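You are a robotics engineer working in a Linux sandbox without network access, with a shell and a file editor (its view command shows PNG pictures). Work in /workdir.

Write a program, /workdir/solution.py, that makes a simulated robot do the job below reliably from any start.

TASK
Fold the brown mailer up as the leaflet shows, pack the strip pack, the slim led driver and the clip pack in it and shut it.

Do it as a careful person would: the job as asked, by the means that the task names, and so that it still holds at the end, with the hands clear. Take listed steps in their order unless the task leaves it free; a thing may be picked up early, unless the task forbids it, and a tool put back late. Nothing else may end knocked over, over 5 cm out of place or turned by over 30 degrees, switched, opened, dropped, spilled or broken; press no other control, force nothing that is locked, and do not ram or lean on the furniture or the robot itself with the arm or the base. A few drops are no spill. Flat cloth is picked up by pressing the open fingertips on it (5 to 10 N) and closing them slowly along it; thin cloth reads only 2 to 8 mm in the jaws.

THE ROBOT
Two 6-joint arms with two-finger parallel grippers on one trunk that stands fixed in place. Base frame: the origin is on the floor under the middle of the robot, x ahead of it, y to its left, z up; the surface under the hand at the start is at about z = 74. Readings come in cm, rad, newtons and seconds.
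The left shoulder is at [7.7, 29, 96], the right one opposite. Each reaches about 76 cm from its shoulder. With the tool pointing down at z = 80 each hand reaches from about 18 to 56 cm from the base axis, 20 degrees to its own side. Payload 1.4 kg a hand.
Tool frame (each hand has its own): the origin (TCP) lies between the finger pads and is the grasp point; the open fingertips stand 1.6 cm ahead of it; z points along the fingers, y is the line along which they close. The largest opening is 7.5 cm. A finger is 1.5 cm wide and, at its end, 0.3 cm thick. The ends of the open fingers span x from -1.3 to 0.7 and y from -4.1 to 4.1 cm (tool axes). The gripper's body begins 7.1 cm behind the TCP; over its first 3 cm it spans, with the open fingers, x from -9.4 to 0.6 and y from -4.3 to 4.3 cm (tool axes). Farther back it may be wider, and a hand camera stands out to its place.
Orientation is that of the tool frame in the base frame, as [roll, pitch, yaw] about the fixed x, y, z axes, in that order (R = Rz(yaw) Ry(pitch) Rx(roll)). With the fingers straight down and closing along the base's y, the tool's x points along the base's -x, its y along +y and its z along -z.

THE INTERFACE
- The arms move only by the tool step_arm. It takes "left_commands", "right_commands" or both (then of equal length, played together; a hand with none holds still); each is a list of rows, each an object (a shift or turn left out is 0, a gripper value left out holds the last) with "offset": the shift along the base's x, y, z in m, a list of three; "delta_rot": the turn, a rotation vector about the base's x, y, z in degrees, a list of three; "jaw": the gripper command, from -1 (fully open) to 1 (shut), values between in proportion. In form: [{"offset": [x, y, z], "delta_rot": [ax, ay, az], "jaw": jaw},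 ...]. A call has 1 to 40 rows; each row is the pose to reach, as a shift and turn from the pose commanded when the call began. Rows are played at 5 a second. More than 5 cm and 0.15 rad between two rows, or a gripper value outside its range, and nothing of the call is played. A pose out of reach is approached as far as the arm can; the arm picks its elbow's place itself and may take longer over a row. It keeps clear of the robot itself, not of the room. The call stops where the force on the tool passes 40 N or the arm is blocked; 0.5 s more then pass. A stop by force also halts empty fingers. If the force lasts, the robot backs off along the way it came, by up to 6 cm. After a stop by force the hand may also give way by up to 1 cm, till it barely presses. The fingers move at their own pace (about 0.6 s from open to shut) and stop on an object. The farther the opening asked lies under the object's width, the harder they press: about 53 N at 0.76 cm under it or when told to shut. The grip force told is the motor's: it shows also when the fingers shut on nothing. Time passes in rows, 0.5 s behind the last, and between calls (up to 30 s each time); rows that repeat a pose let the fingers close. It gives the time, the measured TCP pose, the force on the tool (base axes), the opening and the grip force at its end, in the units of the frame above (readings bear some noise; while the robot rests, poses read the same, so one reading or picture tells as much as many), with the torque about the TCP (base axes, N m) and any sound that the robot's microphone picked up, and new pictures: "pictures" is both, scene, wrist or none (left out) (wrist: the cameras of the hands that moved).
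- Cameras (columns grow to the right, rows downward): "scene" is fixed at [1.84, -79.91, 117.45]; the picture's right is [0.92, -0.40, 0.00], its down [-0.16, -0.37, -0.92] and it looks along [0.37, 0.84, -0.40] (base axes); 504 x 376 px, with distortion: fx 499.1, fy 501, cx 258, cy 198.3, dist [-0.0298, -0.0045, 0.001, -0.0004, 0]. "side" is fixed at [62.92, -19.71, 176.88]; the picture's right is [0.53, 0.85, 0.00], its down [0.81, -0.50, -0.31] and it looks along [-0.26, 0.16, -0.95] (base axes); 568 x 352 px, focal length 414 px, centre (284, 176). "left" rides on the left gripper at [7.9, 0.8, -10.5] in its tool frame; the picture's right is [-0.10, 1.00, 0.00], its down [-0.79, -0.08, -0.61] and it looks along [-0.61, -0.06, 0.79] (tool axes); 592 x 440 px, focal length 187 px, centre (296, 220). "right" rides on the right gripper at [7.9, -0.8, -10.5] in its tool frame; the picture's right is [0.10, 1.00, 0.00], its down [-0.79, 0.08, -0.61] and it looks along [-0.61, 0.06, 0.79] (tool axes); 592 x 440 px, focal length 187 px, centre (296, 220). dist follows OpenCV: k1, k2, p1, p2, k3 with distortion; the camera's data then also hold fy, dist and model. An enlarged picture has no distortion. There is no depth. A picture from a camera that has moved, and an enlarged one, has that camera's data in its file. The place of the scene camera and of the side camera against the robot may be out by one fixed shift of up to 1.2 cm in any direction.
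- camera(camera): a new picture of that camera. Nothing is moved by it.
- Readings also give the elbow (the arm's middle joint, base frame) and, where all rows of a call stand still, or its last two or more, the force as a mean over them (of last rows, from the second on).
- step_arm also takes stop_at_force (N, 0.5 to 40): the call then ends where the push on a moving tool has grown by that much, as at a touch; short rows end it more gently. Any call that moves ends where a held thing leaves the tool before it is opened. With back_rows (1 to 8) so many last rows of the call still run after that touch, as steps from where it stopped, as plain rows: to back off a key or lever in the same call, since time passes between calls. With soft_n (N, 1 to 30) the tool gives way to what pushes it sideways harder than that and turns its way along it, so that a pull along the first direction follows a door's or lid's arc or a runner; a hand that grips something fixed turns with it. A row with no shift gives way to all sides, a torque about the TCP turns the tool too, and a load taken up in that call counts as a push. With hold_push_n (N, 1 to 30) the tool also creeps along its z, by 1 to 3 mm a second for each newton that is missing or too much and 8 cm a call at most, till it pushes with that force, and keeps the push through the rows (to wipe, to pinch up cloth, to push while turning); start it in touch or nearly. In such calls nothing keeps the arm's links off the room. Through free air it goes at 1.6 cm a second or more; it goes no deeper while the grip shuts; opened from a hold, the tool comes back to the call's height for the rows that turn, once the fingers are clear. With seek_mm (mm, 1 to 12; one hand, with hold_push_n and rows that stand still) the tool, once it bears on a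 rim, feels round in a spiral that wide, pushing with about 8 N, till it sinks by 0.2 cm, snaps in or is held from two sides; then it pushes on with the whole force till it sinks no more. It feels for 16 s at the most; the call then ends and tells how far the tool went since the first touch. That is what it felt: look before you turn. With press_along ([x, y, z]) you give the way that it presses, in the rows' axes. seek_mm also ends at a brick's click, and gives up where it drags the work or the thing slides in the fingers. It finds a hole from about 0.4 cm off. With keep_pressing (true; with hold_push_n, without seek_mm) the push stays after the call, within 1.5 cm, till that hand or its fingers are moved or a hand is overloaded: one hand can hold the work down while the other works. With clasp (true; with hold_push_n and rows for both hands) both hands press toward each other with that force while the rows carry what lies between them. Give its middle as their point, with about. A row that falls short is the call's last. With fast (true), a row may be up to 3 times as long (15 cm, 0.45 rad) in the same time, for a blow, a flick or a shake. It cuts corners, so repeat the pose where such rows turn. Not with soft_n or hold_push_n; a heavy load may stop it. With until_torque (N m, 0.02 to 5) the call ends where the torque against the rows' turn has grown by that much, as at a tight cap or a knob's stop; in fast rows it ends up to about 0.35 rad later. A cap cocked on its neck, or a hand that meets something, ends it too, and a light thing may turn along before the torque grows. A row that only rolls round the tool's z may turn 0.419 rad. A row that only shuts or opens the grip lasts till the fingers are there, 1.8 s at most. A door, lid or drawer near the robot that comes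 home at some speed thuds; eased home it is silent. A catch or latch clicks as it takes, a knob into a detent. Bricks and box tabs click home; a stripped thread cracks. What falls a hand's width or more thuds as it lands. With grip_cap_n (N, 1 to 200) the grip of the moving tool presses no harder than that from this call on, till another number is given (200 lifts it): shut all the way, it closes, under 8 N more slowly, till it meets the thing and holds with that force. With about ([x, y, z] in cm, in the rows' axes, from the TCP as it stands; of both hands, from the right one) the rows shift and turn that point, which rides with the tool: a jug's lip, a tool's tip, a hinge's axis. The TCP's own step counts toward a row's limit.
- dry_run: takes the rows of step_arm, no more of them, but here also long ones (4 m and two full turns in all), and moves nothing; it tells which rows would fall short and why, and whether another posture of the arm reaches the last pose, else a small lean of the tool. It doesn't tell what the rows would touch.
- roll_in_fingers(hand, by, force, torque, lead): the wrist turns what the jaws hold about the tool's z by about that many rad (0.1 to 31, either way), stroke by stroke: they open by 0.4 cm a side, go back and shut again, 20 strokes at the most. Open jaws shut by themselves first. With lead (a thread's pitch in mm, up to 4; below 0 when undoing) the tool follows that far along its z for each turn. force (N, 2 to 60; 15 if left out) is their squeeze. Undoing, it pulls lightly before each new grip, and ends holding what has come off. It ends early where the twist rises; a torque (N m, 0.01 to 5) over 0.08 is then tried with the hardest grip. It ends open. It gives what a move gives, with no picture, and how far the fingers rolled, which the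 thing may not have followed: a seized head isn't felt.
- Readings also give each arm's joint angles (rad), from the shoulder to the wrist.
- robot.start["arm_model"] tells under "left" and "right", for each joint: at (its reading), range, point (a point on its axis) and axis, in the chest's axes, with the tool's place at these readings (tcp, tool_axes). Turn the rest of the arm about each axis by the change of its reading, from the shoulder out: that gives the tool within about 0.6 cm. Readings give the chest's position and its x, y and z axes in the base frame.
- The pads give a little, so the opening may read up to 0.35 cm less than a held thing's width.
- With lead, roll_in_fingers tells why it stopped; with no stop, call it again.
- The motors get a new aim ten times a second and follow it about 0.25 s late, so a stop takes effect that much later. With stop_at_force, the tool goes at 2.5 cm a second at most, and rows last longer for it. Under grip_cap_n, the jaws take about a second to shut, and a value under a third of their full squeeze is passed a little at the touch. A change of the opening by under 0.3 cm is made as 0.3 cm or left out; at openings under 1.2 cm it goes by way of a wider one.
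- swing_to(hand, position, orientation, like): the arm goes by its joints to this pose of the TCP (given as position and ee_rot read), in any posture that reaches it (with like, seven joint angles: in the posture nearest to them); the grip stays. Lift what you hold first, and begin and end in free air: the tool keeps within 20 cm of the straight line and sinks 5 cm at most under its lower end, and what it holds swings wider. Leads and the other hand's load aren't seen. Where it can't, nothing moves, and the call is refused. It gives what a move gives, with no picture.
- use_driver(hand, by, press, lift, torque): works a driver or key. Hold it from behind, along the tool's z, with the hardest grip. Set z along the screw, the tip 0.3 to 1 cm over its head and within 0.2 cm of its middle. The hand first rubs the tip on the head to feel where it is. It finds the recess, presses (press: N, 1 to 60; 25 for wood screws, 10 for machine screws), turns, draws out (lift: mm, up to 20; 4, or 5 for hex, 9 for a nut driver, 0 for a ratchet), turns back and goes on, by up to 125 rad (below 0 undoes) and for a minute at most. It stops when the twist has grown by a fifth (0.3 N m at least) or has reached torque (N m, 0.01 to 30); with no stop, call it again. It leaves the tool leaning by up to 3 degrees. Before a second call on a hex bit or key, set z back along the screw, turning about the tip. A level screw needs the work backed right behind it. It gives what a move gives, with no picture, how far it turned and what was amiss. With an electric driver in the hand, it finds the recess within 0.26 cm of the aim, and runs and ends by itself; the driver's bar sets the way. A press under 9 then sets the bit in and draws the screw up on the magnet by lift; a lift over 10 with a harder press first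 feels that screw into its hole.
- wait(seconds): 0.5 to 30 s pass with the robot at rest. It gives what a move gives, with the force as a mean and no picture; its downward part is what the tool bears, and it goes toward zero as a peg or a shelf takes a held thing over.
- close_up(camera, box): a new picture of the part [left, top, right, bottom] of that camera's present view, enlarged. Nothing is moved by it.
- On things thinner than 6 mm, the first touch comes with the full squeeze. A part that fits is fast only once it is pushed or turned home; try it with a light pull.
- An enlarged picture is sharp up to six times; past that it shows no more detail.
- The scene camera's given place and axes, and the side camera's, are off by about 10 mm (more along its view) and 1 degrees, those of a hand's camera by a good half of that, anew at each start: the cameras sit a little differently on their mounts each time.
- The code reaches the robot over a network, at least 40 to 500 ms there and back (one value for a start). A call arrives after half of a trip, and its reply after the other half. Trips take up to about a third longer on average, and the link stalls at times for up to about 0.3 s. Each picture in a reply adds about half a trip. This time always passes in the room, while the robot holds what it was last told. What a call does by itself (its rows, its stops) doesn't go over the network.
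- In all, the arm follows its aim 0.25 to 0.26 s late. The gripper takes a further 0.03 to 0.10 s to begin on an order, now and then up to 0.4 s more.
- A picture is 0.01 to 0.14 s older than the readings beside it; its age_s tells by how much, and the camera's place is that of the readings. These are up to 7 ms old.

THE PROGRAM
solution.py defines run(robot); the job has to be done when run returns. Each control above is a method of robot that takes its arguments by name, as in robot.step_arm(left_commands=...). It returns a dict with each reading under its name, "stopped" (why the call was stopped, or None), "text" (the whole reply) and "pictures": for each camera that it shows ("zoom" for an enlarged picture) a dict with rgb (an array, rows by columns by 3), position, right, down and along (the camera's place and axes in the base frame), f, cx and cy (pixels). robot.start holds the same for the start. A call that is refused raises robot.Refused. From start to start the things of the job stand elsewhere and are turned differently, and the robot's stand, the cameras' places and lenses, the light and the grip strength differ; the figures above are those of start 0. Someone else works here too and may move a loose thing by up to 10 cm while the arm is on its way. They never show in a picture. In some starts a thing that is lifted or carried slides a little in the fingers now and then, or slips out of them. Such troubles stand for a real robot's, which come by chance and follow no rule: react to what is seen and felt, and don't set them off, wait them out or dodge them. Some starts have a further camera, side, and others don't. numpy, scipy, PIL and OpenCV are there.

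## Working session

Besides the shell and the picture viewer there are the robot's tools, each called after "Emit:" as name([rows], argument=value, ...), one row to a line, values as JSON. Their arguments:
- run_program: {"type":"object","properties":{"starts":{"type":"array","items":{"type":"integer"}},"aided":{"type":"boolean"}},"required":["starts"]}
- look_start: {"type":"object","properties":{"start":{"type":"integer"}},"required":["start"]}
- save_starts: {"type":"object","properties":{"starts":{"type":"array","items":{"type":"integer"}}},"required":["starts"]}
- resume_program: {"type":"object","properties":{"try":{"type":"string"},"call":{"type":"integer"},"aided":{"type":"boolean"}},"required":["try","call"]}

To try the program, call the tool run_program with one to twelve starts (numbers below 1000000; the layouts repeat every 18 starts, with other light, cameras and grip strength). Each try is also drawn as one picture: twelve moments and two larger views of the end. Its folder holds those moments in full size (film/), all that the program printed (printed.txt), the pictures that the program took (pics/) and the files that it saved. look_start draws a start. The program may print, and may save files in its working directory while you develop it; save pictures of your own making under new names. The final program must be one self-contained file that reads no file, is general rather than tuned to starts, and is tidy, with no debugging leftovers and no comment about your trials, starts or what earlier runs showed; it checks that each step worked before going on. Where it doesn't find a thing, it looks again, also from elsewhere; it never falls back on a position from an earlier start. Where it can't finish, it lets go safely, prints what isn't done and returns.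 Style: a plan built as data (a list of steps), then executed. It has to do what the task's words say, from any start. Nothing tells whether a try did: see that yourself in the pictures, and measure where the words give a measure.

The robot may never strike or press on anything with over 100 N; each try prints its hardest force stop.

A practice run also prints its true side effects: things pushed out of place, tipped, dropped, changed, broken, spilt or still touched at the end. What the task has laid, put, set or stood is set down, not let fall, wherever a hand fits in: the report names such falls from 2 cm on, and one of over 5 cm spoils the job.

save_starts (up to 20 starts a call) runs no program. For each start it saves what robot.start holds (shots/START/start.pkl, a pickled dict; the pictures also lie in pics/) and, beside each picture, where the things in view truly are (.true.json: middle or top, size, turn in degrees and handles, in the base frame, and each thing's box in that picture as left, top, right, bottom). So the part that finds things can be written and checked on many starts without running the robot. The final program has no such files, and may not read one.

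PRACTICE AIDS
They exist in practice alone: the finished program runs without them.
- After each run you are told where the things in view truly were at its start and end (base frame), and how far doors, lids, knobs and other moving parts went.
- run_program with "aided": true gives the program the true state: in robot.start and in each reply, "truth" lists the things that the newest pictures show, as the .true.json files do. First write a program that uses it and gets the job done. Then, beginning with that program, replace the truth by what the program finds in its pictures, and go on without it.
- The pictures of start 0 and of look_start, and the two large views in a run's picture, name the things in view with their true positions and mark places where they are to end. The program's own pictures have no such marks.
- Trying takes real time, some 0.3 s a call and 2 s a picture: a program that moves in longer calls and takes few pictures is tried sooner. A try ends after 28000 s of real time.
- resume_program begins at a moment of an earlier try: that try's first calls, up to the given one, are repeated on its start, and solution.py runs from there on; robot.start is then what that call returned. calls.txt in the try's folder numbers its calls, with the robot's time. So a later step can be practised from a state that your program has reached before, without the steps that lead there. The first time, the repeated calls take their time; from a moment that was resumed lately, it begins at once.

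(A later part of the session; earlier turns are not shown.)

Emit:
run_program(starts=[48,50,53,54,55,56,57,58], aided=true)

```text
start 48: the program ran to its end; ended at 801 s after 395 calls; force stops 0; side effects: none; picture: runs/098_start48/film.png
truly, at the start (base frame, cm): brown mailer middle [32.9, -3.4, 74.1], turned -76.0 degrees; strip pack middle [39.1, -36.7, 74.8], turned 55.0 degrees; brown mailer inside top [33.3, -3.3, 74.3], turned -76.0 degrees; slim led driver middle [51.1, 35.4, 74.9], turned 84.0 degrees; clip pack middle [42.3, 24.8, 74.8], turned 108.0 degrees; brown mailer left wall top middle [28.8, 13.0, 74.1], turned to 0.0 degrees (shut 90.0, open 0.0); brown mailer left outer wall middle [29.7, 9.4, 74.1], turned to -0.0 degrees (shut 90.0, open 0.0); brown mailer left inner wall middle [27.9, 16.5, 74.1], turned to 0.0 degrees (shut 90.0, open 0.0); brown mailer right outer wall middle [36.1, -16.2, 74.1], turned to -0.0 degrees (shut 90.0, open 0.0); brown mailer left back ear middle [38.8, 10.6, 74.1], turned to 0.0 degrees (shut 90.0, open 0.0); brown mailer front wall middle [24.0, -5.6, 74.1], turned to 0.0 degrees (shut 90.0, open 0.0); brown mailer right front ear middle [27.0, -17.4, 74.1], turned to -0.0 degrees (shut 90.0, open 0.0); brown mailer right wall top middle [37.0, -19.8, 74.1], turned to 0.0 degrees (shut 90.0, open 0.0); brown mailer back wall middle [41.9, -1.1, 74.1], turned to -0.0 degrees (shut 90.0, open 0.0); brown mailer left front ear middle [21.1, 6.2, 74.1], turned to -0.0 degrees (shut 90.0, open 0.0); brown mailer right back ear middle [44.7, -12.9, 74.1], turned to 0.0 degrees (shut 90.0, open 0.0)
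truly, at the end (base frame, cm): brown mailer middle [41.4, 0.1, 74.1], turned -88.0 degrees; strip pack middle [38.6, -0.1, 75.1], turned 92.0 degrees; brown mailer inside top [41.8, 0.1, 74.3], turned -88.0 degrees; slim led driver middle [44.7, 2.5, 75.2], turned -86.0 degrees; clip pack middle [43.9, -4.4, 75.1], turned -178.0 degrees; brown mailer left wall top middle [41.2, 9.6, 80.8], turned to 90.9 degrees (shut 90.0, open 0.0); brown mailer right wall top middle [41.7, -9.5, 80.8], turned to 92.3 degrees (shut 90.0, open 0.0); brown mailer left front ear middle [37.9, 9.5, 77.4], turned to 89.5 degrees (shut 90.0, open 0.0); brown mailer right front ear middle [38.4, -9.5, 77.4], turned to 89.5 degrees (shut 90.0, open 0.0); brown mailer left outer wall middle [41.2, 9.9, 77.5], turned to 89.6 degrees (shut 90.0, open 0.0); brown mailer right outer wall middle [41.7, -9.8, 77.5], turned to 89.6 degrees (shut 90.0, open 0.0); brown mailer left lid wing middle [41.3, 8.3, 78.2], turned to 100.3 degrees (shut 90.0, open 0.0); brown mailer left inner wall middle [41.2, 9.2, 77.5], turned to 88.5 degrees (shut 90.0, open 0.0); brown mailer right lid wing middle [41.8, -8.1, 78.2], turned to 103.0 degrees (shut 90.0, open 0.0); brown mailer right inner wall middle [41.7, -9.1, 77.5], turned to 87.0 degrees (shut 90.0, open 0.0); brown mailer left back ear middle [44.4, 9.7, 77.3], turned to 89.5 degrees (shut 90.0, open 0.0)
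truly, parts that move: brown mailer left wall top turns from 90 (shut) to 0 (open) degrees: 0 at the start, 0 to 99.6 on the way, 90.9 at the end; brown mailer left outer wall turns from 90 (shut) to 0 (open) degrees: -0 at the start, -0.1 to 90.4 on the way, 89.6 at the end; brown mailer left inner wall turns from 90 (shut) to 0 (open) degrees: 0 at the start, 0 to 104.8 on the way, 88.5 at the end; brown mailer right outer wall turns from 90 (shut) to 0 (open) degrees: -0 at the start, -0.3 to 90.4 on the way, 89.6 at the end; brown mailer left back ear turns from 90 (shut) to 0 (open) degrees: 0 at the start, -79.4 to 171.9 on the way, 89.5 at the end; brown mailer front wall turns from 90 (shut) to 0 (open) degrees: 0 at the start, 0 to 89.7 on the way, 89.2 at the end; brown mailer right front ear turns from 90 (shut) to 0 (open) degrees: -0 at the start, -0 to 172 on the way, 89.5 at the end; brown mailer right wall top turns from 90 (shut) to 0 (open) degrees: 0 at the start, 0 to 99.5 on the way, 92.3 at the end

start 50: the program ran to its end; ended at 460 s after 260 calls; force stops 1, the hardest at 45 N; side effects: mailer left back ear is still touched; mailer right side is still touched; mailer right inner is still touched; picture: runs/098_start50/film.png
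truly, at the start (base frame, cm): brown mailer middle [27.1, -4.2, 74.1], turned -122.0 degrees; strip pack middle [50.0, -34.3, 74.8], turned 107.0 degrees; brown mailer inside top [27.5, -4.4, 74.3], turned -122.0 degrees; slim led driver middle [42.5, 33.1, 74.9], turned 119.0 degrees; clip pack middle [54.2, 13.9, 74.8], turned -51.0 degrees; brown mailer left inner wall middle [37.9, 13.2, 74.1], turned to 0.0 degrees (shut 90.0, open 0.0); brown mailer left wall top middle [36.0, 10.1, 74.1], turned to 0.0 degrees (shut 90.0, open 0.0); brown mailer left outer wall middle [34.1, 7.0, 74.1], turned to -0.0 degrees (shut 90.0, open 0.0); brown mailer left front ear middle [25.8, 10.9, 74.1], turned to -0.0 degrees (shut 90.0, open 0.0); brown mailer right back ear middle [28.5, -19.3, 74.1], turned to 0.0 degrees (shut 90.0, open 0.0); brown mailer back wall middle [35.0, -9.1, 74.1], turned to -0.0 degrees (shut 90.0, open 0.0); brown mailer right outer wall middle [20.2, -15.4, 74.1], turned to -0.0 degrees (shut 90.0, open 0.0); brown mailer right lid wing middle [36.9, -23.4, 74.1], turned to 0.0 degrees (shut 90.0, open 0.0); brown mailer lid middle [42.7, -13.9, 74.1], turned to -0.0 degrees (shut 90.0, open 0.0); brown mailer left back ear middle [41.3, 1.3, 74.1], turned to 0.0 degrees (shut 90.0, open 0.0); brown mailer right wall top middle [18.2, -18.6, 74.1], turned to 0.0 degrees (shut 90.0, open 0.0)
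truly, at the end (base frame, cm): brown mailer middle [40.5, 5.0, 74.2], turned -87.0 degrees; strip pack middle [42.1, -38.6, 74.8], turned -179.0 degrees; brown mailer inside top [40.9, 5.0, 74.3], turned -87.0 degrees; slim led driver middle [39.8, 35.4, 74.9], turned -180.0 degrees; clip pack middle [39.9, 42.6, 74.8], turned 1.0 degrees; brown mailer right wall top middle [41.0, -4.6, 81.2], turned to 8.7 degrees (shut 90.0, open 0.0); brown mailer right inner wall middle [40.8, -1.3, 81.0], turned to 90.2 degrees (shut 90.0, open 0.0); brown mailer right back ear middle [44.5, -3.8, 77.6], turned to 99.5 degrees (shut 90.0, open 0.0); brown mailer left back ear middle [44.3, 13.1, 77.5], turned to 127.7 degrees (shut 90.0, open 0.0); brown mailer right outer wall middle [41.0, -4.7, 77.5], turned to 91.0 degrees (shut 90.0, open 0.0); brown mailer left front ear middle [34.5, 14.2, 78.3], turned to 91.7 degrees (shut 90.0, open 0.0); brown mailer right lid wing middle [48.1, -5.8, 86.6], turned to 0.6 degrees (shut 90.0, open 0.0); brown mailer left outer wall middle [39.9, 18.2, 74.2], turned to 0.0 degrees (shut 90.0, open 0.0); brown mailer back wall middle [46.7, 5.3, 77.5], turned to 84.9 degrees (shut 90.0, open 0.0); brown mailer right front ear middle [35.4, -4.7, 78.3], turned to 91.5 degrees (shut 90.0, open 0.0); brown mailer front wall middle [32.7, 4.7, 76.9], turned to 54.5 degrees (shut 90.0, open 0.0)
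truly, parts that move: brown mailer left inner wall turns from 90 (shut) to 0 (open) degrees: 0 at the start, 0 to 0 on the way, -0 at the end; brown mailer left wall top turns from 90 (shut) to 0 (open) degrees: 0 at the start, 0 to 0 on the way, -0 at the end; brown mailer left outer wall turns from 90 (shut) to 0 (open) degrees: -0 at the start, -0 to 0.8 on the way, 0 at the end; brown mailer left front ear turns from 90 (shut) to 0 (open) degrees: -0 at the start, -0 to 172 on the way, 91.7 at the end; brown mailer right back ear turns from 90 (shut) to 0 (open) degrees: 0 at the start, -79 to 172 on the way, 99.5 at the end; brown mailer back wall turns from 90 (shut) to 0 (open) degrees: -0 at the start, -0 to 161.9 on the way, 84.9 at the end; brown mailer right outer wall turns from 90 (shut) to 0 (open) degrees: -0 at the start, -0.2 to 91 on the way, 91 at the end; brown mailer right lid wing turns from 90 (shut) to 0 (open) degrees: 0 at the start, -6.7 to 0.6 on the way, 0.6 at the end
STOPPED lock the right side Trouble('stopped in row 2 (right hand): the force on the tool passed its limit at 45 N (the readings are from after the stop); the commanded pose is now the measured one')

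start 53: the program ran to its end; ended at 642 s after 393 calls; force stops 0; side effects: none; picture: runs/098_start53/film.png
truly, at the start (base frame, cm): brown mailer middle [34.4, 8.9, 74.1], turned -122.0 degrees; strip pack middle [42.6, -25.0, 74.8], turned -41.0 degrees; brown mailer inside top [34.7, 8.7, 74.3], turned -122.0 degrees; slim led driver middle [37.8, 47.9, 74.9], turned 158.0 degrees; clip pack middle [35.7, 34.1, 74.8], turned -96.0 degrees; brown mailer right outer wall middle [27.4, -2.3, 74.1], turned to -0.0 degrees (shut 90.0, open 0.0); brown mailer right wall top middle [25.5, -5.5, 74.1], turned to 0.0 degrees (shut 90.0, open 0.0); brown mailer right front ear middle [20.2, 3.4, 74.1], turned to -0.0 degrees (shut 90.0, open 0.0); brown mailer right inner wall middle [23.6, -8.6, 74.1], turned to 0.0 degrees (shut 90.0, open 0.0); brown mailer right back ear middle [35.8, -6.2, 74.1], turned to 0.0 degrees (shut 90.0, open 0.0); brown mailer front wall middle [26.5, 13.7, 74.1], turned to 0.0 degrees (shut 90.0, open 0.0); brown mailer left front ear middle [32.9, 24.0, 74.1], turned to -0.0 degrees (shut 90.0, open 0.0); brown mailer back wall middle [42.3, 4.1, 74.1], turned to -0.0 degrees (shut 90.0, open 0.0); brown mailer left inner wall middle [45.1, 26.4, 74.1], turned to 0.0 degrees (shut 90.0, open 0.0); brown mailer left wall top middle [43.2, 23.3, 74.1], turned to 0.0 degrees (shut 90.0, open 0.0); brown mailer right lid wing middle [44.2, -10.2, 74.1], turned to 0.0 degrees (shut 90.0, open 0.0)
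truly, at the end (base frame, cm): brown mailer middle [40.3, 0.1, 74.1], turned -86.0 degrees; strip pack middle [37.6, -0.4, 75.1], turned 94.0 degrees; brown mailer inside top [40.7, 0.1, 74.3], turned -86.0 degrees; slim led driver middle [43.5, 2.7, 75.2], turned 96.0 degrees; clip pack middle [43.0, -4.3, 75.1], turned -176.0 degrees; brown mailer right wall top middle [40.9, -9.4, 80.9], turned to 89.0 degrees (shut 90.0, open 0.0); brown mailer left wall top middle [39.7, 9.6, 80.8], turned to 92.1 degrees (shut 90.0, open 0.0); brown mailer right front ear middle [37.6, -9.6, 77.4], turned to 89.5 degrees (shut 90.0, open 0.0); brown mailer left front ear middle [36.4, 9.4, 77.4], turned to 89.5 degrees (shut 90.0, open 0.0); brown mailer right outer wall middle [40.9, -9.7, 77.5], turned to 89.6 degrees (shut 90.0, open 0.0); brown mailer left outer wall middle [39.7, 9.9, 77.5], turned to 89.6 degrees (shut 90.0, open 0.0); brown mailer right lid wing middle [40.9, -8.0, 78.2], turned to 103.0 degrees (shut 90.0, open 0.0); brown mailer right inner wall middle [40.9, -9.0, 77.6], turned to 90.4 degrees (shut 90.0, open 0.0); brown mailer left lid wing middle [39.9, 8.4, 78.2], turned to 98.6 degrees (shut 90.0, open 0.0); brown mailer left inner wall middle [39.7, 9.2, 77.5], turned to 87.3 degrees (shut 90.0, open 0.0); brown mailer right back ear middle [44.1, -9.2, 77.3], turned to 89.5 degrees (shut 90.0, open 0.0)
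truly, parts that move: brown mailer right outer wall turns from 90 (shut) to 0 (open) degrees: -0 at the start, -0 to 90.4 on the way, 89.6 at the end; brown mailer right wall top turns from 90 (shut) to 0 (open) degrees: 0 at the start, 0 to 99.6 on the way, 89 at the end; brown mailer right front ear turns from 90 (shut) to 0 (open) degrees: -0 at the start, -0 to 172 on the way, 89.5 at the end; brown mailer right inner wall turns from 90 (shut) to 0 (open) degrees: 0 at the start, 0 to 108.2 on the way, 90.4 at the end; brown mailer right back ear turns from 90 (shut) to 0 (open) degrees: 0 at the start, -79.3 to 172 on the way, 89.5 at the end; brown mailer front wall turns from 90 (shut) to 0 (open) degrees: 0 at the start, 0 to 90.4 on the way, 89.2 at the end; brown mailer left front ear turns from 90 (shut) to 0 (open) degrees: -0 at the start, -0 to 172 on the way, 89.5 at the end; brown mailer back wall turns from 90 (shut) to 0 (open) degrees: -0 at the start, -0 to 161.9 on the way, 91.1 at the end

start 54: the program ran to its end; ended at 714 s after 378 calls; force stops 0; side effects: none; picture: runs/098_start54/film.png
truly, at the start (base frame, cm): brown mailer middle [33.6, -1.9, 74.1], turned -111.0 degrees; strip pack middle [27.7, -34.5, 74.8], turned 35.0 degrees; brown mailer inside top [34.0, -2.0, 74.3], turned -111.0 degrees; slim led driver middle [47.8, 38.8, 74.9], turned -11.0 degrees; clip pack middle [51.9, 13.1, 74.8], turned -64.0 degrees; brown mailer left front ear middle [29.3, 12.7, 74.1], turned to -0.0 degrees (shut 90.0, open 0.0); brown mailer right outer wall middle [28.9, -14.2, 74.1], turned to -0.0 degrees (shut 90.0, open 0.0); brown mailer left outer wall middle [38.3, 10.5, 74.1], turned to -0.0 degrees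 (shut 90.0, open 0.0); brown mailer right wall top middle [27.6, -17.7, 74.1], turned to 0.0 degrees (shut 90.0, open 0.0); brown mailer left wall top middle [39.6, 13.9, 74.1], turned to 0.0 degrees (shut 90.0, open 0.0); brown mailer right back ear middle [37.8, -16.4, 74.1], turned to 0.0 degrees (shut 90.0, open 0.0); brown mailer right front ear middle [20.8, -10.0, 74.1], turned to -0.0 degrees (shut 90.0, open 0.0); brown mailer left inner wall middle [40.8, 17.3, 74.1], turned to 0.0 degrees (shut 90.0, open 0.0); brown mailer back wall middle [42.3, -5.1, 74.1], turned to -0.0 degrees (shut 90.0, open 0.0); brown mailer front wall middle [25.0, 1.4, 74.1], turned to 0.0 degrees (shut 90.0, open 0.0); brown mailer right inner wall middle [26.3, -21.1, 74.1], turned to 0.0 degrees (shut 90.0, open 0.0)
truly, at the end (base frame, cm): brown mailer middle [40.7, -0.3, 74.1], turned -87.0 degrees; strip pack middle [37.9, -0.5, 75.1], turned 92.0 degrees; brown mailer inside top [41.1, -0.3, 74.3], turned -87.0 degrees; slim led driver middle [43.8, 2.1, 75.2], turned -85.0 degrees; brown mailer left wall top middle [40.2, 9.2, 80.8], turned to 92.4 degrees (shut 90.0, open 0.0); brown mailer right wall top middle [41.2, -9.8, 80.8], turned to 92.4 degrees (shut 90.0, open 0.0); brown mailer left front ear middle [36.9, 9.1, 77.4], turned to 89.5 degrees (shut 90.0, open 0.0); brown mailer right front ear middle [37.9, -9.9, 77.4], turned to 89.5 degrees (shut 90.0, open 0.0); brown mailer left outer wall middle [40.2, 9.6, 77.5], turned to 89.6 degrees (shut 90.0, open 0.0); brown mailer right outer wall middle [41.2, -10.1, 77.5], turned to 89.6 degrees (shut 90.0, open 0.0); brown mailer left lid wing middle [40.4, 8.0, 78.2], turned to 99.6 degrees (shut 90.0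, open 0.0); brown mailer left inner wall middle [40.3, 8.8, 77.5], turned to 87.0 degrees (shut 90.0, open 0.0); brown mailer right lid wing middle [41.2, -8.4, 78.2], turned to 103.0 degrees (shut 90.0, open 0.0); brown mailer right inner wall middle [41.2, -9.4, 77.5], turned to 87.0 degrees (shut 90.0, open 0.0); brown mailer left back ear middle [43.4, 9.4, 77.3], turned to 89.5 degrees (shut 90.0, open 0.0); brown mailer right back ear middle [44.4, -9.6, 77.3], turned to 89.5 degrees (shut 90.0, open 0.0)
truly, parts that move: brown mailer left front ear turns from 90 (shut) to 0 (open) degrees: -0 at the start, -0 to 172 on the way, 89.5 at the end; brown mailer right outer wall turns from 90 (shut) to 0 (open) degrees: -0 at the start, -0.1 to 90.4 on the way, 89.6 at the end; brown mailer left outer wall turns from 90 (shut) to 0 (open) degrees: -0 at the start, -0 to 90.4 on the way, 89.6 at the end; brown mailer right wall top turns from 90 (shut) to 0 (open) degrees: 0 at the start, 0 to 99.6 on the way, 92.4 at the end; brown mailer left wall top turns from 90 (shut) to 0 (open) degrees: 0 at the start, 0 to 99.7 on the way, 92.4 at the end; brown mailer right back ear turns from 90 (shut) to 0 (open) degrees: 0 at the start, -78.9 to 172 on the way, 89.5 at the end; brown mailer right front ear turns from 90 (shut) to 0 (open) degrees: -0 at the start, -0 to 172 on the way, 89.5 at the end; brown mailer left inner wall turns from 90 (shut) to 0 (open) degrees: 0 at the start, 0 to 104.3 on the way, 87 at the end

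start 55: the program ran to its end; ended at 862 s after 423 calls; force stops 0; side effects: none; picture: runs/098_start55/film.png
truly, at the start (base frame, cm): brown mailer middle [30.1, -14.0, 74.1], turned -104.0 degrees; strip pack middle [37.5, -46.3, 74.8], turned 55.0 degrees; brown mailer inside top [30.5, -14.1, 74.3], turned -104.0 degrees; slim led driver middle [35.8, 26.4, 74.9], turned -6.0 degrees; clip pack middle [61.2, 10.2, 74.8], turned 31.0 degrees; brown mailer left inner wall middle [35.0, 5.9, 74.1], turned to 0.0 degrees (shut 90.0, open 0.0); brown mailer left wall top middle [34.1, 2.4, 74.1], turned to 0.0 degrees (shut 90.0, open 0.0); brown mailer left outer wall middle [33.2, -1.2, 74.1], turned to -0.0 degrees (shut 90.0, open 0.0); brown mailer left front ear middle [24.1, -0.1, 74.1], turned to -0.0 degrees (shut 90.0, open 0.0); brown mailer back wall middle [39.1, -16.2, 74.1], turned to -0.0 degrees (shut 90.0, open 0.0); brown mailer right back ear middle [36.1, -28.0, 74.1], turned to 0.0 degrees (shut 90.0, open 0.0); brown mailer right outer wall middle [27.0, -26.8, 74.1], turned to -0.0 degrees (shut 90.0, open 0.0); brown mailer left back ear middle [41.8, -4.4, 74.1], turned to 0.0 degrees (shut 90.0, open 0.0); brown mailer right wall top middle [26.1, -30.4, 74.1], turned to 0.0 degrees (shut 90.0, open 0.0); brown mailer lid middle [48.0, -18.4, 74.1], turned to -0.0 degrees (shut 90.0, open 0.0); brown mailer right lid wing middle [45.3, -29.2, 74.1], turned to 0.0 degrees (shut 90.0, open 0.0)
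truly, at the end (base frame, cm): brown mailer middle [40.3, 0.5, 74.1], turned -90.0 degrees; strip pack middle [37.1, 0.2, 75.1], turned 95.0 degrees; slim led driver middle [43.6, 2.7, 75.2], turned -89.0 degrees; clip pack middle [42.6, -4.1, 75.1], turned 0.0 degrees; brown mailer left wall top middle [40.4, 10.0, 80.8], turned to 92.6 degrees (shut 90.0, open 0.0); brown mailer right wall top middle [40.3, -9.0, 80.8], turned to 92.1 degrees (shut 90.0, open 0.0); brown mailer left front ear middle [37.1, 10.0, 77.4], turned to 89.5 degrees (shut 90.0, open 0.0); brown mailer right front ear middle [37.0, -9.0, 77.4], turned to 89.5 degrees (shut 90.0, open 0.0); brown mailer left outer wall middle [40.4, 10.4, 77.5], turned to 89.6 degrees (shut 90.0, open 0.0); brown mailer right outer wall middle [40.3, -9.4, 77.5], turned to 89.6 degrees (shut 90.0, open 0.0); brown mailer left lid wing middle [40.5, 8.8, 78.2], turned to 100.1 degrees (shut 90.0, open 0.0); brown mailer right lid wing middle [40.4, -7.6, 78.2], turned to 103.0 degrees (shut 90.0, open 0.0); brown mailer left inner wall middle [40.4, 9.6, 77.5], turned to 86.8 degrees (shut 90.0, open 0.0); brown mailer right inner wall middle [40.3, -8.6, 77.5], turned to 87.3 degrees (shut 90.0, open 0.0); brown mailer left back ear middle [43.6, 10.0, 77.3], turned to 89.5 degrees (shut 90.0, open 0.0); brown mailer right back ear middle [43.5, -9.0, 77.3], turned to 89.5 degrees (shut 90.0, open 0.0)
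truly, parts that move: brown mailer left inner wall turns from 90 (shut) to 0 (open) degrees: 0 at the start, 0 to 99.3 on the way, 86.8 at the end; brown mailer left wall top turns from 90 (shut) to 0 (open) degrees: 0 at the start, 0 to 99.5 on the way, 92.6 at the end; brown mailer left outer wall turns from 90 (shut) to 0 (open) degrees: -0 at the start, -0 to 90.4 on the way, 89.6 at the end; brown mailer left front ear turns from 90 (shut) to 0 (open) degrees: -0 at the start, -0 to 172 on the way, 89.5 at the end; brown mailer back wall turns from 90 (shut) to 0 (open) degrees: -0 at the start, -0 to 162 on the way, 91.1 at the end; brown mailer right back ear turns from 90 (shut) to 0 (open) degrees: 0 at the start, -79.1 to 172 on the way, 89.5 at the end; brown mailer right outer wall turns from 90 (shut) to 0 (open) degrees: -0 at the start, -0.1 to 90.4 on the way, 89.6 at the end; brown mailer left back ear turns from 90 (shut) to 0 (open) degrees: 0 at the start, -79.1 to 172 on the way, 89.5 at the end

start 56: the program ran to its end; ended at 735 s after 416 calls; force stops 0; side effects: none; picture: runs/098_start56/film.png
truly, at the start (base frame, cm): brown mailer middle [36.3, 6.1, 74.1], turned -97.0 degrees; strip pack middle [26.1, -25.4, 74.8], turned -113.0 degrees; brown mailer inside top [36.7, 6.0, 74.3], turned -97.0 degrees; slim led driver middle [41.6, 39.9, 74.9], turned -89.0 degrees; clip pack middle [58.9, 34.8, 74.8], turned 174.0 degrees; brown mailer right front ear middle [25.9, -4.9, 74.1], turned to -0.0 degrees (shut 90.0, open 0.0); brown mailer right outer wall middle [34.8, -7.0, 74.1], turned to -0.0 degrees (shut 90.0, open 0.0); brown mailer right wall top middle [34.4, -10.7, 74.1], turned to 0.0 degrees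 (shut 90.0, open 0.0); brown mailer front wall middle [27.2, 7.1, 74.1], turned to 0.0 degrees (shut 90.0, open 0.0); brown mailer right inner wall middle [33.9, -14.3, 74.1], turned to 0.0 degrees (shut 90.0, open 0.0); brown mailer left front ear middle [28.7, 19.2, 74.1], turned to -0.0 degrees (shut 90.0, open 0.0); brown mailer left inner wall middle [38.7, 26.4, 74.1], turned to 0.0 degrees (shut 90.0, open 0.0); brown mailer left wall top middle [38.3, 22.8, 74.1], turned to 0.0 degrees (shut 90.0, open 0.0); brown mailer left outer wall middle [37.8, 19.2, 74.1], turned to -0.0 degrees (shut 90.0, open 0.0); brown mailer right back ear middle [44.0, -7.0, 74.1], turned to 0.0 degrees (shut 90.0, open 0.0); brown mailer back wall middle [45.5, 5.0, 74.1], turned to -0.0 degrees (shut 90.0, open 0.0)
truly, at the end (base frame, cm): brown mailer middle [41.9, 0.0, 74.1], turned -88.0 degrees; clip pack middle [44.3, -4.5, 75.1], turned -177.0 degrees; brown mailer right wall top middle [42.3, -9.5, 80.8], turned to 90.6 degrees (shut 90.0, open 0.0); brown mailer left wall top middle [41.5, 9.5, 80.8], turned to 91.9 degrees (shut 90.0, open 0.0); brown mailer right front ear middle [39.0, -9.6, 77.4], turned to 89.5 degrees (shut 90.0, open 0.0); brown mailer left front ear middle [38.2, 9.4, 77.4], turned to 89.5 degrees (shut 90.0, open 0.0); brown mailer right outer wall middle [42.3, -9.8, 77.5], turned to 89.6 degrees (shut 90.0, open 0.0); brown mailer right lid wing middle [42.3, -8.1, 78.2], turned to 102.9 degrees (shut 90.0, open 0.0); brown mailer left outer wall middle [41.5, 9.9, 77.5], turned to 89.6 degrees (shut 90.0, open 0.0); brown mailer right inner wall middle [42.3, -9.1, 77.5], turned to 88.8 degrees (shut 90.0, open 0.0); brown mailer left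 lid wing middle [41.7, 8.3, 78.2], turned to 99.6 degrees (shut 90.0, open 0.0); brown mailer left inner wall middle [41.5, 9.2, 77.5], turned to 87.5 degrees (shut 90.0, open 0.0); brown mailer left back ear middle [44.7, 9.6, 77.3], turned to 89.5 degrees (shut 90.0, open 0.0); brown mailer lid middle [41.9, 0.0, 80.6], turned to 91.2 degrees (shut 90.0, open 0.0); brown mailer front wall middle [36.0, -0.2, 77.5], turned to 89.2 degrees (shut 90.0, open 0.0); brown mailer tuck flap middle [36.3, -0.2, 77.4], turned to 88.5 degrees (shut 90.0, open 0.0)
truly, parts that move: brown mailer right front ear turns from 90 (shut) to 0 (open) degrees: -0 at the start, -0 to 172 on the way, 89.5 at the end; brown mailer right outer wall turns from 90 (shut) to 0 (open) degrees: -0 at the start, -0.1 to 90.4 on the way, 89.6 at the end; brown mailer right wall top turns from 90 (shut) to 0 (open) degrees: 0 at the start, 0 to 99.5 on the way, 90.6 at the end; brown mailer front wall turns from 90 (shut) to 0 (open) degrees: 0 at the start, 0 to 90 on the way, 89.2 at the end; brown mailer right inner wall turns from 90 (shut) to 0 (open) degrees: 0 at the start, 0 to 109.9 on the way, 88.8 at the end; brown mailer left front ear turns from 90 (shut) to 0 (open) degrees: -0 at the start, -0 to 172 on the way, 89.5 at the end; brown mailer left inner wall turns from 90 (shut) to 0 (open) degrees: 0 at the start, 0 to 103 on the way, 87.5 at the end; brown mailer left wall top turns from 90 (shut) to 0 (open) degrees: 0 at the start, 0 to 99.6 on the way, 91.9 at the end

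start 57: the program ran to its end; ended at 683 s after 404 calls; force stops 0; side effects: none; picture: runs/098_start57/film.png
truly, at the start (base frame, cm): brown mailer middle [26.8, -10.4, 74.1], turned -112.0 degrees; strip pack middle [27.2, -47.9, 74.8], turned 175.0 degrees; brown mailer inside top [27.2, -10.5, 74.3], turned -112.0 degrees; slim led driver middle [25.6, 18.3, 74.9], turned 8.0 degrees; clip pack middle [52.5, -0.6, 74.8], turned -145.0 degrees; brown mailer left outer wall middle [31.8, 1.8, 74.1], turned to -0.0 degrees (shut 90.0, open 0.0); brown mailer left front ear middle [22.9, 4.3, 74.1], turned to -0.0 degrees (shut 90.0, open 0.0); brown mailer left wall top middle [33.2, 5.2, 74.1], turned to 0.0 degrees (shut 90.0, open 0.0); brown mailer left inner wall middle [34.6, 8.6, 74.1], turned to 0.0 degrees (shut 90.0, open 0.0); brown mailer left back ear middle [39.8, -2.6, 74.1], turned to 0.0 degrees (shut 90.0, open 0.0); brown mailer front wall middle [18.3, -6.9, 74.1], turned to 0.0 degrees (shut 90.0, open 0.0); brown mailer right back ear middle [30.6, -25.1, 74.1], turned to 0.0 degrees (shut 90.0, open 0.0); brown mailer back wall middle [35.4, -13.9, 74.1], turned to -0.0 degrees (shut 90.0, open 0.0); brown mailer right lid wing middle [39.6, -27.7, 74.1], turned to 0.0 degrees (shut 90.0, open 0.0); brown mailer right outer wall middle [21.8, -22.6, 74.1], turned to -0.0 degrees (shut 90.0, open 0.0); brown mailer right wall top middle [20.4, -26.0, 74.1], turned to 0.0 degrees (shut 90.0, open 0.0)
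truly, at the end (base frame, cm): brown mailer middle [41.6, -0.3, 74.1], turned -90.0 degrees; strip pack middle [38.4, -0.6, 75.1], turned -91.0 degrees; slim led driver middle [44.6, 1.9, 75.2], turned -88.0 degrees; brown mailer left wall top middle [41.6, 9.2, 80.8], turned to 92.0 degrees (shut 90.0, open 0.0); brown mailer right wall top middle [41.6, -9.9, 80.8], turned to 91.3 degrees (shut 90.0, open 0.0); brown mailer left front ear middle [38.3, 9.2, 77.4], turned to 89.5 degrees (shut 90.0, open 0.0); brown mailer left outer wall middle [41.6, 9.5, 77.5], turned to 89.6 degrees (shut 90.0, open 0.0); brown mailer left lid wing middle [41.7, 7.9, 78.2], turned to 99.7 degrees (shut 90.0, open 0.0); brown mailer left inner wall middle [41.6, 8.8, 77.5], turned to 87.3 degrees (shut 90.0, open 0.0); brown mailer right outer wall middle [41.6, -10.2, 77.5], turned to 89.6 degrees (shut 90.0, open 0.0); brown mailer right lid wing middle [41.7, -8.5, 78.2], turned to 102.9 degrees (shut 90.0, open 0.0); brown mailer right inner wall middle [41.6, -9.5, 77.5], turned to 88.1 degrees (shut 90.0, open 0.0); brown mailer left back ear middle [44.8, 9.2, 77.3], turned to 89.5 degrees (shut 90.0, open 0.0); brown mailer right back ear middle [44.8, -9.9, 77.3], turned to 89.5 degrees (shut 90.0, open 0.0); brown mailer lid middle [41.6, -0.3, 80.6], turned to 91.2 degrees (shut 90.0, open 0.0); brown mailer front wall middle [35.6, -0.3, 77.5], turned to 89.2 degrees (shut 90.0, open 0.0)
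truly, parts that move: brown mailer left outer wall turns from 90 (shut) to 0 (open) degrees: -0 at the start, -0 to 90.4 on the way, 89.6 at the end; brown mailer left front ear turns from 90 (shut) to 0 (open) degrees: -0 at the start, -0 to 172 on the way, 89.5 at the end; brown mailer left wall top turns from 90 (shut) to 0 (open) degrees: 0 at the start, 0 to 98.6 on the way, 92 at the end; brown mailer left inner wall turns from 90 (shut) to 0 (open) degrees: 0 at the start, 0 to 98.7 on the way, 87.3 at the end; brown mailer left back ear turns from 90 (shut) to 0 (open) degrees: 0 at the start, -78.4 to 171.9 on the way, 89.5 at the end; brown mailer front wall turns from 90 (shut) to 0 (open) degrees: 0 at the start, 0 to 89.9 on the way, 89.2 at the end; brown mailer right back ear turns from 90 (shut) to 0 (open) degrees: 0 at the start, -79.3 to 172 on the way, 89.5 at the end; brown mailer back wall turns from 90 (shut) to 0 (open) degrees: -0 at the start, -0 to 161.6 on the way, 91.1 at the end

start 58: the program ran to its end; ended at 843 s after 434 calls; force stops 0; side effects: none; picture: runs/098_start58/film.png
truly, at the start (base frame, cm): brown mailer middle [27.7, 2.2, 74.1], turned -91.0 degrees; strip pack middle [37.5, -27.1, 74.8], turned -171.0 degrees; brown mailer inside top [28.1, 2.1, 74.3], turned -91.0 degrees; slim led driver middle [44.5, 20.0, 74.9], turned 38.0 degrees; clip pack middle [22.7, 30.9, 74.8], turned 17.0 degrees; brown mailer right outer wall middle [27.4, -11.0, 74.1], turned to -0.0 degrees (shut 90.0, open 0.0); brown mailer left wall top middle [28.2, 19.0, 74.1], turned to 0.0 degrees (shut 90.0, open 0.0); brown mailer left inner wall middle [28.2, 22.7, 74.1], turned to 0.0 degrees (shut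 90.0, open 0.0); brown mailer left back ear middle [37.1, 14.1, 74.1], turned to 0.0 degrees (shut 90.0, open 0.0); brown mailer left outer wall middle [28.1, 15.4, 74.1], turned to -0.0 degrees (shut 90.0, open 0.0); brown mailer right front ear middle [18.3, -9.7, 74.1], turned to -0.0 degrees (shut 90.0, open 0.0); brown mailer right wall top middle [27.3, -14.7, 74.1], turned to 0.0 degrees (shut 90.0, open 0.0); brown mailer right back ear middle [36.5, -10.2, 74.1], turned to 0.0 degrees (shut 90.0, open 0.0); brown mailer front wall middle [18.5, 2.4, 74.1], turned to 0.0 degrees (shut 90.0, open 0.0); brown mailer back wall middle [37.0, 1.9, 74.1], turned to -0.0 degrees (shut 90.0, open 0.0); brown mailer right inner wall middle [27.2, -18.3, 74.1], turned to 0.0 degrees (shut 90.0, open 0.0)
truly, at the end (base frame, cm): brown mailer middle [40.9, 0.1, 74.1], turned -87.0 degrees; strip pack middle [38.1, 0.1, 75.1], turned -87.0 degrees; slim led driver middle [44.0, 2.6, 75.2], turned -84.0 degrees; clip pack middle [43.3, -4.2, 75.1], turned 5.0 degrees; brown mailer right wall top middle [41.4, -9.4, 80.8], turned to 92.6 degrees (shut 90.0, open 0.0); brown mailer left wall top middle [40.4, 9.6, 80.8], turned to 92.8 degrees (shut 90.0, open 0.0); brown mailer right front ear middle [38.1, -9.6, 77.4], turned to 89.5 degrees (shut 90.0, open 0.0); brown mailer left front ear middle [37.1, 9.4, 77.4], turned to 89.5 degrees (shut 90.0, open 0.0); brown mailer right outer wall middle [41.4, -9.7, 77.5], turned to 89.6 degrees (shut 90.0, open 0.0); brown mailer left outer wall middle [40.4, 10.0, 77.5], turned to 89.6 degrees (shut 90.0, open 0.0); brown mailer right lid wing middle [41.4, -8.0, 78.2], turned to 103.0 degrees (shut 90.0, open 0.0);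 brown mailer right inner wall middle [41.4, -9.0, 77.5], turned to 86.8 degrees (shut 90.0, open 0.0); brown mailer left lid wing middle [40.6, 8.4, 78.2], turned to 99.9 degrees (shut 90.0, open 0.0); brown mailer left inner wall middle [40.4, 9.3, 77.5], turned to 86.6 degrees (shut 90.0, open 0.0); brown mailer left back ear middle [43.6, 9.8, 77.3], turned to 89.5 degrees (shut 90.0, open 0.0); brown mailer lid middle [40.9, 0.1, 80.6], turned to 91.2 degrees (shut 90.0, open 0.0)
truly, parts that move: brown mailer right outer wall turns from 90 (shut) to 0 (open) degrees: -0 at the start, -0.1 to 90.4 on the way, 89.6 at the end; brown mailer left wall top turns from 90 (shut) to 0 (open) degrees: 0 at the start, 0 to 99.7 on the way, 92.8 at the end; brown mailer left inner wall turns from 90 (shut) to 0 (open) degrees: 0 at the start, 0 to 99.9 on the way, 86.6 at the end; brown mailer left back ear turns from 90 (shut) to 0 (open) degrees: 0 at the start, -78.6 to 172 on the way, 89.5 at the end; brown mailer left outer wall turns from 90 (shut) to 0 (open) degrees: -0 at the start, -0 to 90.4 on the way, 89.6 at the end; brown mailer right front ear turns from 90 (shut) to 0 (open) degrees: -0 at the start, -0 to 172 on the way, 89.5 at the end; brown mailer right wall top turns from 90 (shut) to 0 (open) degrees: 0 at the start, 0 to 99.5 on the way, 92.6 at the end; brown mailer right back ear turns from 90 (shut) to 0 (open) degrees: 0 at the start, -78.8 to 172 on the way, 89.5 at the end
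```

```bash
cd /workdir && ./R 98; ./F 098_start50 "raise the front" "zzz" 210 | grep -v "fold_ear:" | tail -n +8 | cut -c1-200
```

```text
098_start50 STOPPED lock the right side Trouble('stopped in row 2 (right hand): the force on the tool passed its limit at 45 N (the readings are from after the stop); the commanded pose is now the measured one')
098_start50 final odd {'Linner': 0, 'Ltop': 0, 'Louter': 0, 'Rbe': 100, 'back': 85, 'Rwing': 1, 'lid': 0, 'Lbe': 128, 'Rtop': 9, 'tuck': 0, 'Lwing': 0, 'front': 54}
find the things            usual 9;  098/58:15
set the clip pack aside    usual 18;  098/50:28 098/58:34
raise the back wall        usual 54;  098/50:68
pack the strip pack        usual 26;  098/56:59
  LOOK raise_front_wall:1185 0.2s err[0.03 -0.06 0.06] base 8/8 back 72/72 front 0/1 Lbe -4/-3 
#182 308s raise_front_wall:1186 L[-11.8 5.3 5.3] F[-1 1 2] w5.01 
#183 311s skim:754 L[-8.6 5.4 2.4] lag[-0.3 0.2 -0.3] F[-2 1 1] w5.01 
   !! #184 step_arm ['stopped in row 11 (left hand): the held thing left the tool; the commanded pose is now the measured one']
#185 315s raise_front_wall:1188 L[-7.8 5.1 3.6] lag[0.5 -0.1 0.6] F[-2 -0 1] w0.94 box[0.5 -0.3 -0.5] front=28
#186 321s raise_front_wall:1190/grip:739 L[-7.6 5.0 3.7] lag[0.7 -0.2 0.7] F[-1 -0 1] w0.26 box[0.2 -0.3 -0.1] front=39
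#187 322s raise_front_wall:1190/grip:742 L[-7.8 5.0 3.5] lag[0.5 -0.2 0.5] F[1 -1 1] w0.61 box[0.2 -0.3 -0.3] front=34
#188 324s raise_front_wall:1190/grip:743 L[-7.7 5.0 3.6] lag[0.6 -0.2 0.6] F[-0 -0 -0] w0.22 box[-0.0 -0.3 0.1] back=71 front=41
#189 325s raise_front_wall:1194 R[7.5 11.6 3.6] F[-5 -0 2] w3.02 box[-0.0 -0.3 0.1] Rbe=-4
#190 327s raise_front_wall:1195 R[6.2 17.9 12.5] lag[-0.0 -0.2 -0.2] F[5 1 -0] w3.02 box[-0.0 -0.3 0.1] 
#191 330s raise_front_wall:1196 L[-5.2 5.0 4.0] lag[0.5 -0.2 0.1] F[-2 -1 1] w0.21 box[0.5 -0.3 -0.8] front=87 base=5
   !! #192 step_arm ["stopped in row 7 (left hand): the force on the tool changed by as much as was asked; the commanded pose now lies on the row's line, as far along as the tool got"]
#192 332s raise_front_wall:1198 L[-5.2 5.0 3.1] F[-2 -1 3] w0.21 box[0.4 -0.3 -0.6] front=92 base=0
#193 336s raise_front_wall:1199 R[-7.1 14.8 20.9] lag[-0.1 -0.2 -0.1] F[3 0 1] w0.00 box[0.4 -0.3 -0.6] 
  LOOK raise_front_wall:1200 0.2s err[-0.03 -0.26 -0.30] base 0/0 front 91/92 back 71/71 Rbe -4/-4 
=== call 196, 338 s: centre the mailer
#197 340s drag:1206 L[-11.1 4.9 3.1] lag[0.5 -0.0 0.1] F[1 -0 1] w0.21 box[-4.6 0.6 7.4] front=90
  LOOK centre_mailer:1213 0.2s err[0.05 -0.21 -0.18] base 0/1 front 90/90 back 71/71 
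#200 342s centre_mailer:1216/settle:770 L[-6.0 5.0 3.0] lag[0.4 -0.3 0.1] F[2 -1 2] w0.21 
  LOOK centre_mailer:1217 0.2s err[0.02 -0.17 -0.39] base -0/0 front 89/90 back 71/71 
=== call 203, 344 s: fold the right ears
#210 369s fold_ears:1242 R[-7.0 14.7 20.8] lag[0.0 -0.3 -0.2] F[3 1 -1] w0.00 
  LOOK fold_ears:1243 0.2s err[0.10 -0.17 -0.33] back 71/71 front 89/90 Rbe 89/91 Rfe 90/92 
=== call 213, 371 s: change hands
#214 375s change_hands:1254 R[-5.9 9.0 8.7] F[0 1 2] w4.00 
#215 376s change_hands:1255 R[-6.0 5.1 2.9] F[-2 1 1] w4.00 
#216 378s change_hands:1256/grip:739 R[-6.0 5.1 2.8] lag[-0.1 -0.1 -0.2] F[-1 2 1] w0.21 
#217 379s change_hands:1260/let_go:748 L[-5.9 5.1 2.9] F[-2 1 1] w3.02 
#218 380s change_hands:1260/let_go:749 L[-5.7 9.1 8.5] lag[0.1 0.2 -0.3] F[-0 -0 -1] w3.02 
#219 382s change_hands:1261/settle:770 R[-5.8 5.2 2.7] F[-4 2 7] w0.21 
#220 385s change_hands:1262 L[-6.8 15.2 20.9] lag[0.2 0.2 -0.1] F[3 -0 -0] w0.00 
  LOOK change_hands:1263 0.2s err[-0.05 0.06 -0.10] front 88/90 back 71/71 
=== call 223, 387 s: fold the left ears
#230 412s fold_ears:1242 L[-6.9 15.0 21.0] F[2 -0 -0] w0.00 box[0.0 0.3 1.3] 
  LOOK fold_ears:1243 0.2s err[0.03 0.12 -0.12] back 69/69 front 88/89 Lbe 90/90 Lfe 87/92 
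=== call 233, 414 s: hold both walls
#234 417s hold_both_walls:1273 L[15.0 7.4 15.4] lag[-0.1 0.1 0.2] F[1 1 2] w0.00 
#235 419s hold_both_walls:1274 L[7.5 7.3 17.3] lag[-0.1 0.1 -0.2] F[6 -1 -1] w0.00 back=88
#236 421s hold_both_walls:1275 L[8.5 13.5 20.1] lag[0.0 0.1 -0.4] F[-1 -1 -1] w0.00 
#237 423s hold_both_walls:1276 L[-6.9 15.0 20.9] F[3 -0 1] w0.00 
  LOOK hold_both_walls:1277 0.2s err[-0.07 0.11 0.05] back 88/88 front 88/89 
#240 426s hold_both_walls:1280 L[0.5 9.5 8.2] F[-4 2 1] w3.50 
#241 428s hold_both_walls:1281 L[0.4 9.6 1.2] F[-1 2 1] w3.50 
#242 430s hold_both_walls:1282/grip:739 L[0.4 9.6 1.1] F[-1 0 1] w0.22 Lfe=89
#243 431s hold_both_walls:1283/let_go:748 R[-6.0 4.8 2.6] F[-2 1 1] w3.02 
#244 432s hold_both_walls:1283/let_go:749 R[-6.0 8.7 8.3] lag[0.1 -0.1 -0.2] F[-0 -1 -3] w3.02 
=== call 245, 434 s: lock the right side
#246 437s lock_side:1355 R[-6.9 14.8 20.7] lag[0.1 -0.2 -0.3] F[-1 -0 -1] w0.00 
  LOOK lock_side:1357 0.2s err[-0.07 -0.10 -0.49] back 88/88 
#249 440s raise_side:1296 L[0.3 9.6 3.7] lag[-0.2 0.2 -0.3] F[1 -0 -4] w0.22 R[-2.6 27.0 5.8] lag[-0.1 -0.0 -0.2] F[-3 -1 2] w0.00 box[-0.3 0.1 -0.5] 
#250 444s skim:754 R[-2.3 22.3 0.8] lag[0.2 0.3 -0.4] F[-2 1 2] w0.00 box[-0.2 0.7 -0.6] Router=2
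#251 445s raise_side:1298 L[0.5 10.0 1.3] lag[0.1 0.6 0.1] F[1 2 2] w0.21 R[-1.3 20.8 3.1] lag[-0.0 0.0 -0.4] F[0 3 -2] w0.00 box[0.4 1.2 -0.1] Lfe=96 Router=11 Lbe=96 Rtop=9 Rinner=8 front=54
#252 447s raise_side:1299 R[-1.3 17.8 8.1] lag[0.1 -0.0 -0.3] F[1 1 -2] w0.00 box[0.3 1.1 -0.2] Router=35
  LOOK lock_side:1360 0.2s err[0.00 0.19 -0.45] Router 37/35 
#255 450s roll_side:1309 R[-1.7 9.7 11.5] lag[-0.2 -0.1 -0.4] F[0 1 -2] w0.00 box[-1.5 1.1 -9.5] Lfe=109 back=86 Router=81 Lbe=104 Rtop=7 Rinner=6
#256 454s roll_side:1313 R[-1.0 7.3 5.6] lag[0.7 -1.1 1.3] F[0 0 3] w7.03g2 box[-1.7 1.5 -11.1] Router=90 Rwing=-7 Lbe=106 Rtop=23 Rinner=57
   !! #257 step_arm ['stopped in row 8 (right hand): the held thing left the tool; the commanded pose is now the measured one']
#258 457s roll_side:1316 R[1.0 5.8 6.1] lag[2.3 -2.4 2.4] F[-4 0 14] w4.13g4 box[-1.0 3.0 -5.9] Lfe=98 Rwing=-2 Lbe=119 Rtop=12 Rinner=83
#259 459s roll_side:1318 R[1.5 5.0 5.1] lag[2.8 -2.8 2.8] F[-8 12 29] w4.88g11 box[-0.9 3.0 -4.6] Lfe=92 Rbe=101 Lbe=121 Rtop=8 Rinner=91
   !! #260 step_arm ['stopped in row 2 (right hand): the force on the tool passed its limit at 45 N (the readings are from after the stop); the commanded pose is now the measured one']
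#260 460s squeeze_side:1324 R[3.6 3.6 6.1] F[-4 6 11] w4.71g9 box[-0.3 3.8 1.6] Rbe=100 back=85 Rwing=1 Lbe=128
STOPPED lock the right side Trouble('stopped in row 2 (right hand): the force on the tool passed its limit at 45 N (the readings are from after the stop); the commanded pose is now the measured one')
final {'Linner': 0, 'Ltop': 0, 'Louter': 0, 'Lfe': 92, 'Rbe': 100, 'back': 85, 'Router': 91, 'Rwing': 1, 'lid': 0, 'Lbe': 128, 'Rtop': 9, 'tuck': 0, 'Lwing': 0, 'Rinner': 90, 'front': 54, 'Rfe': 92, '
```

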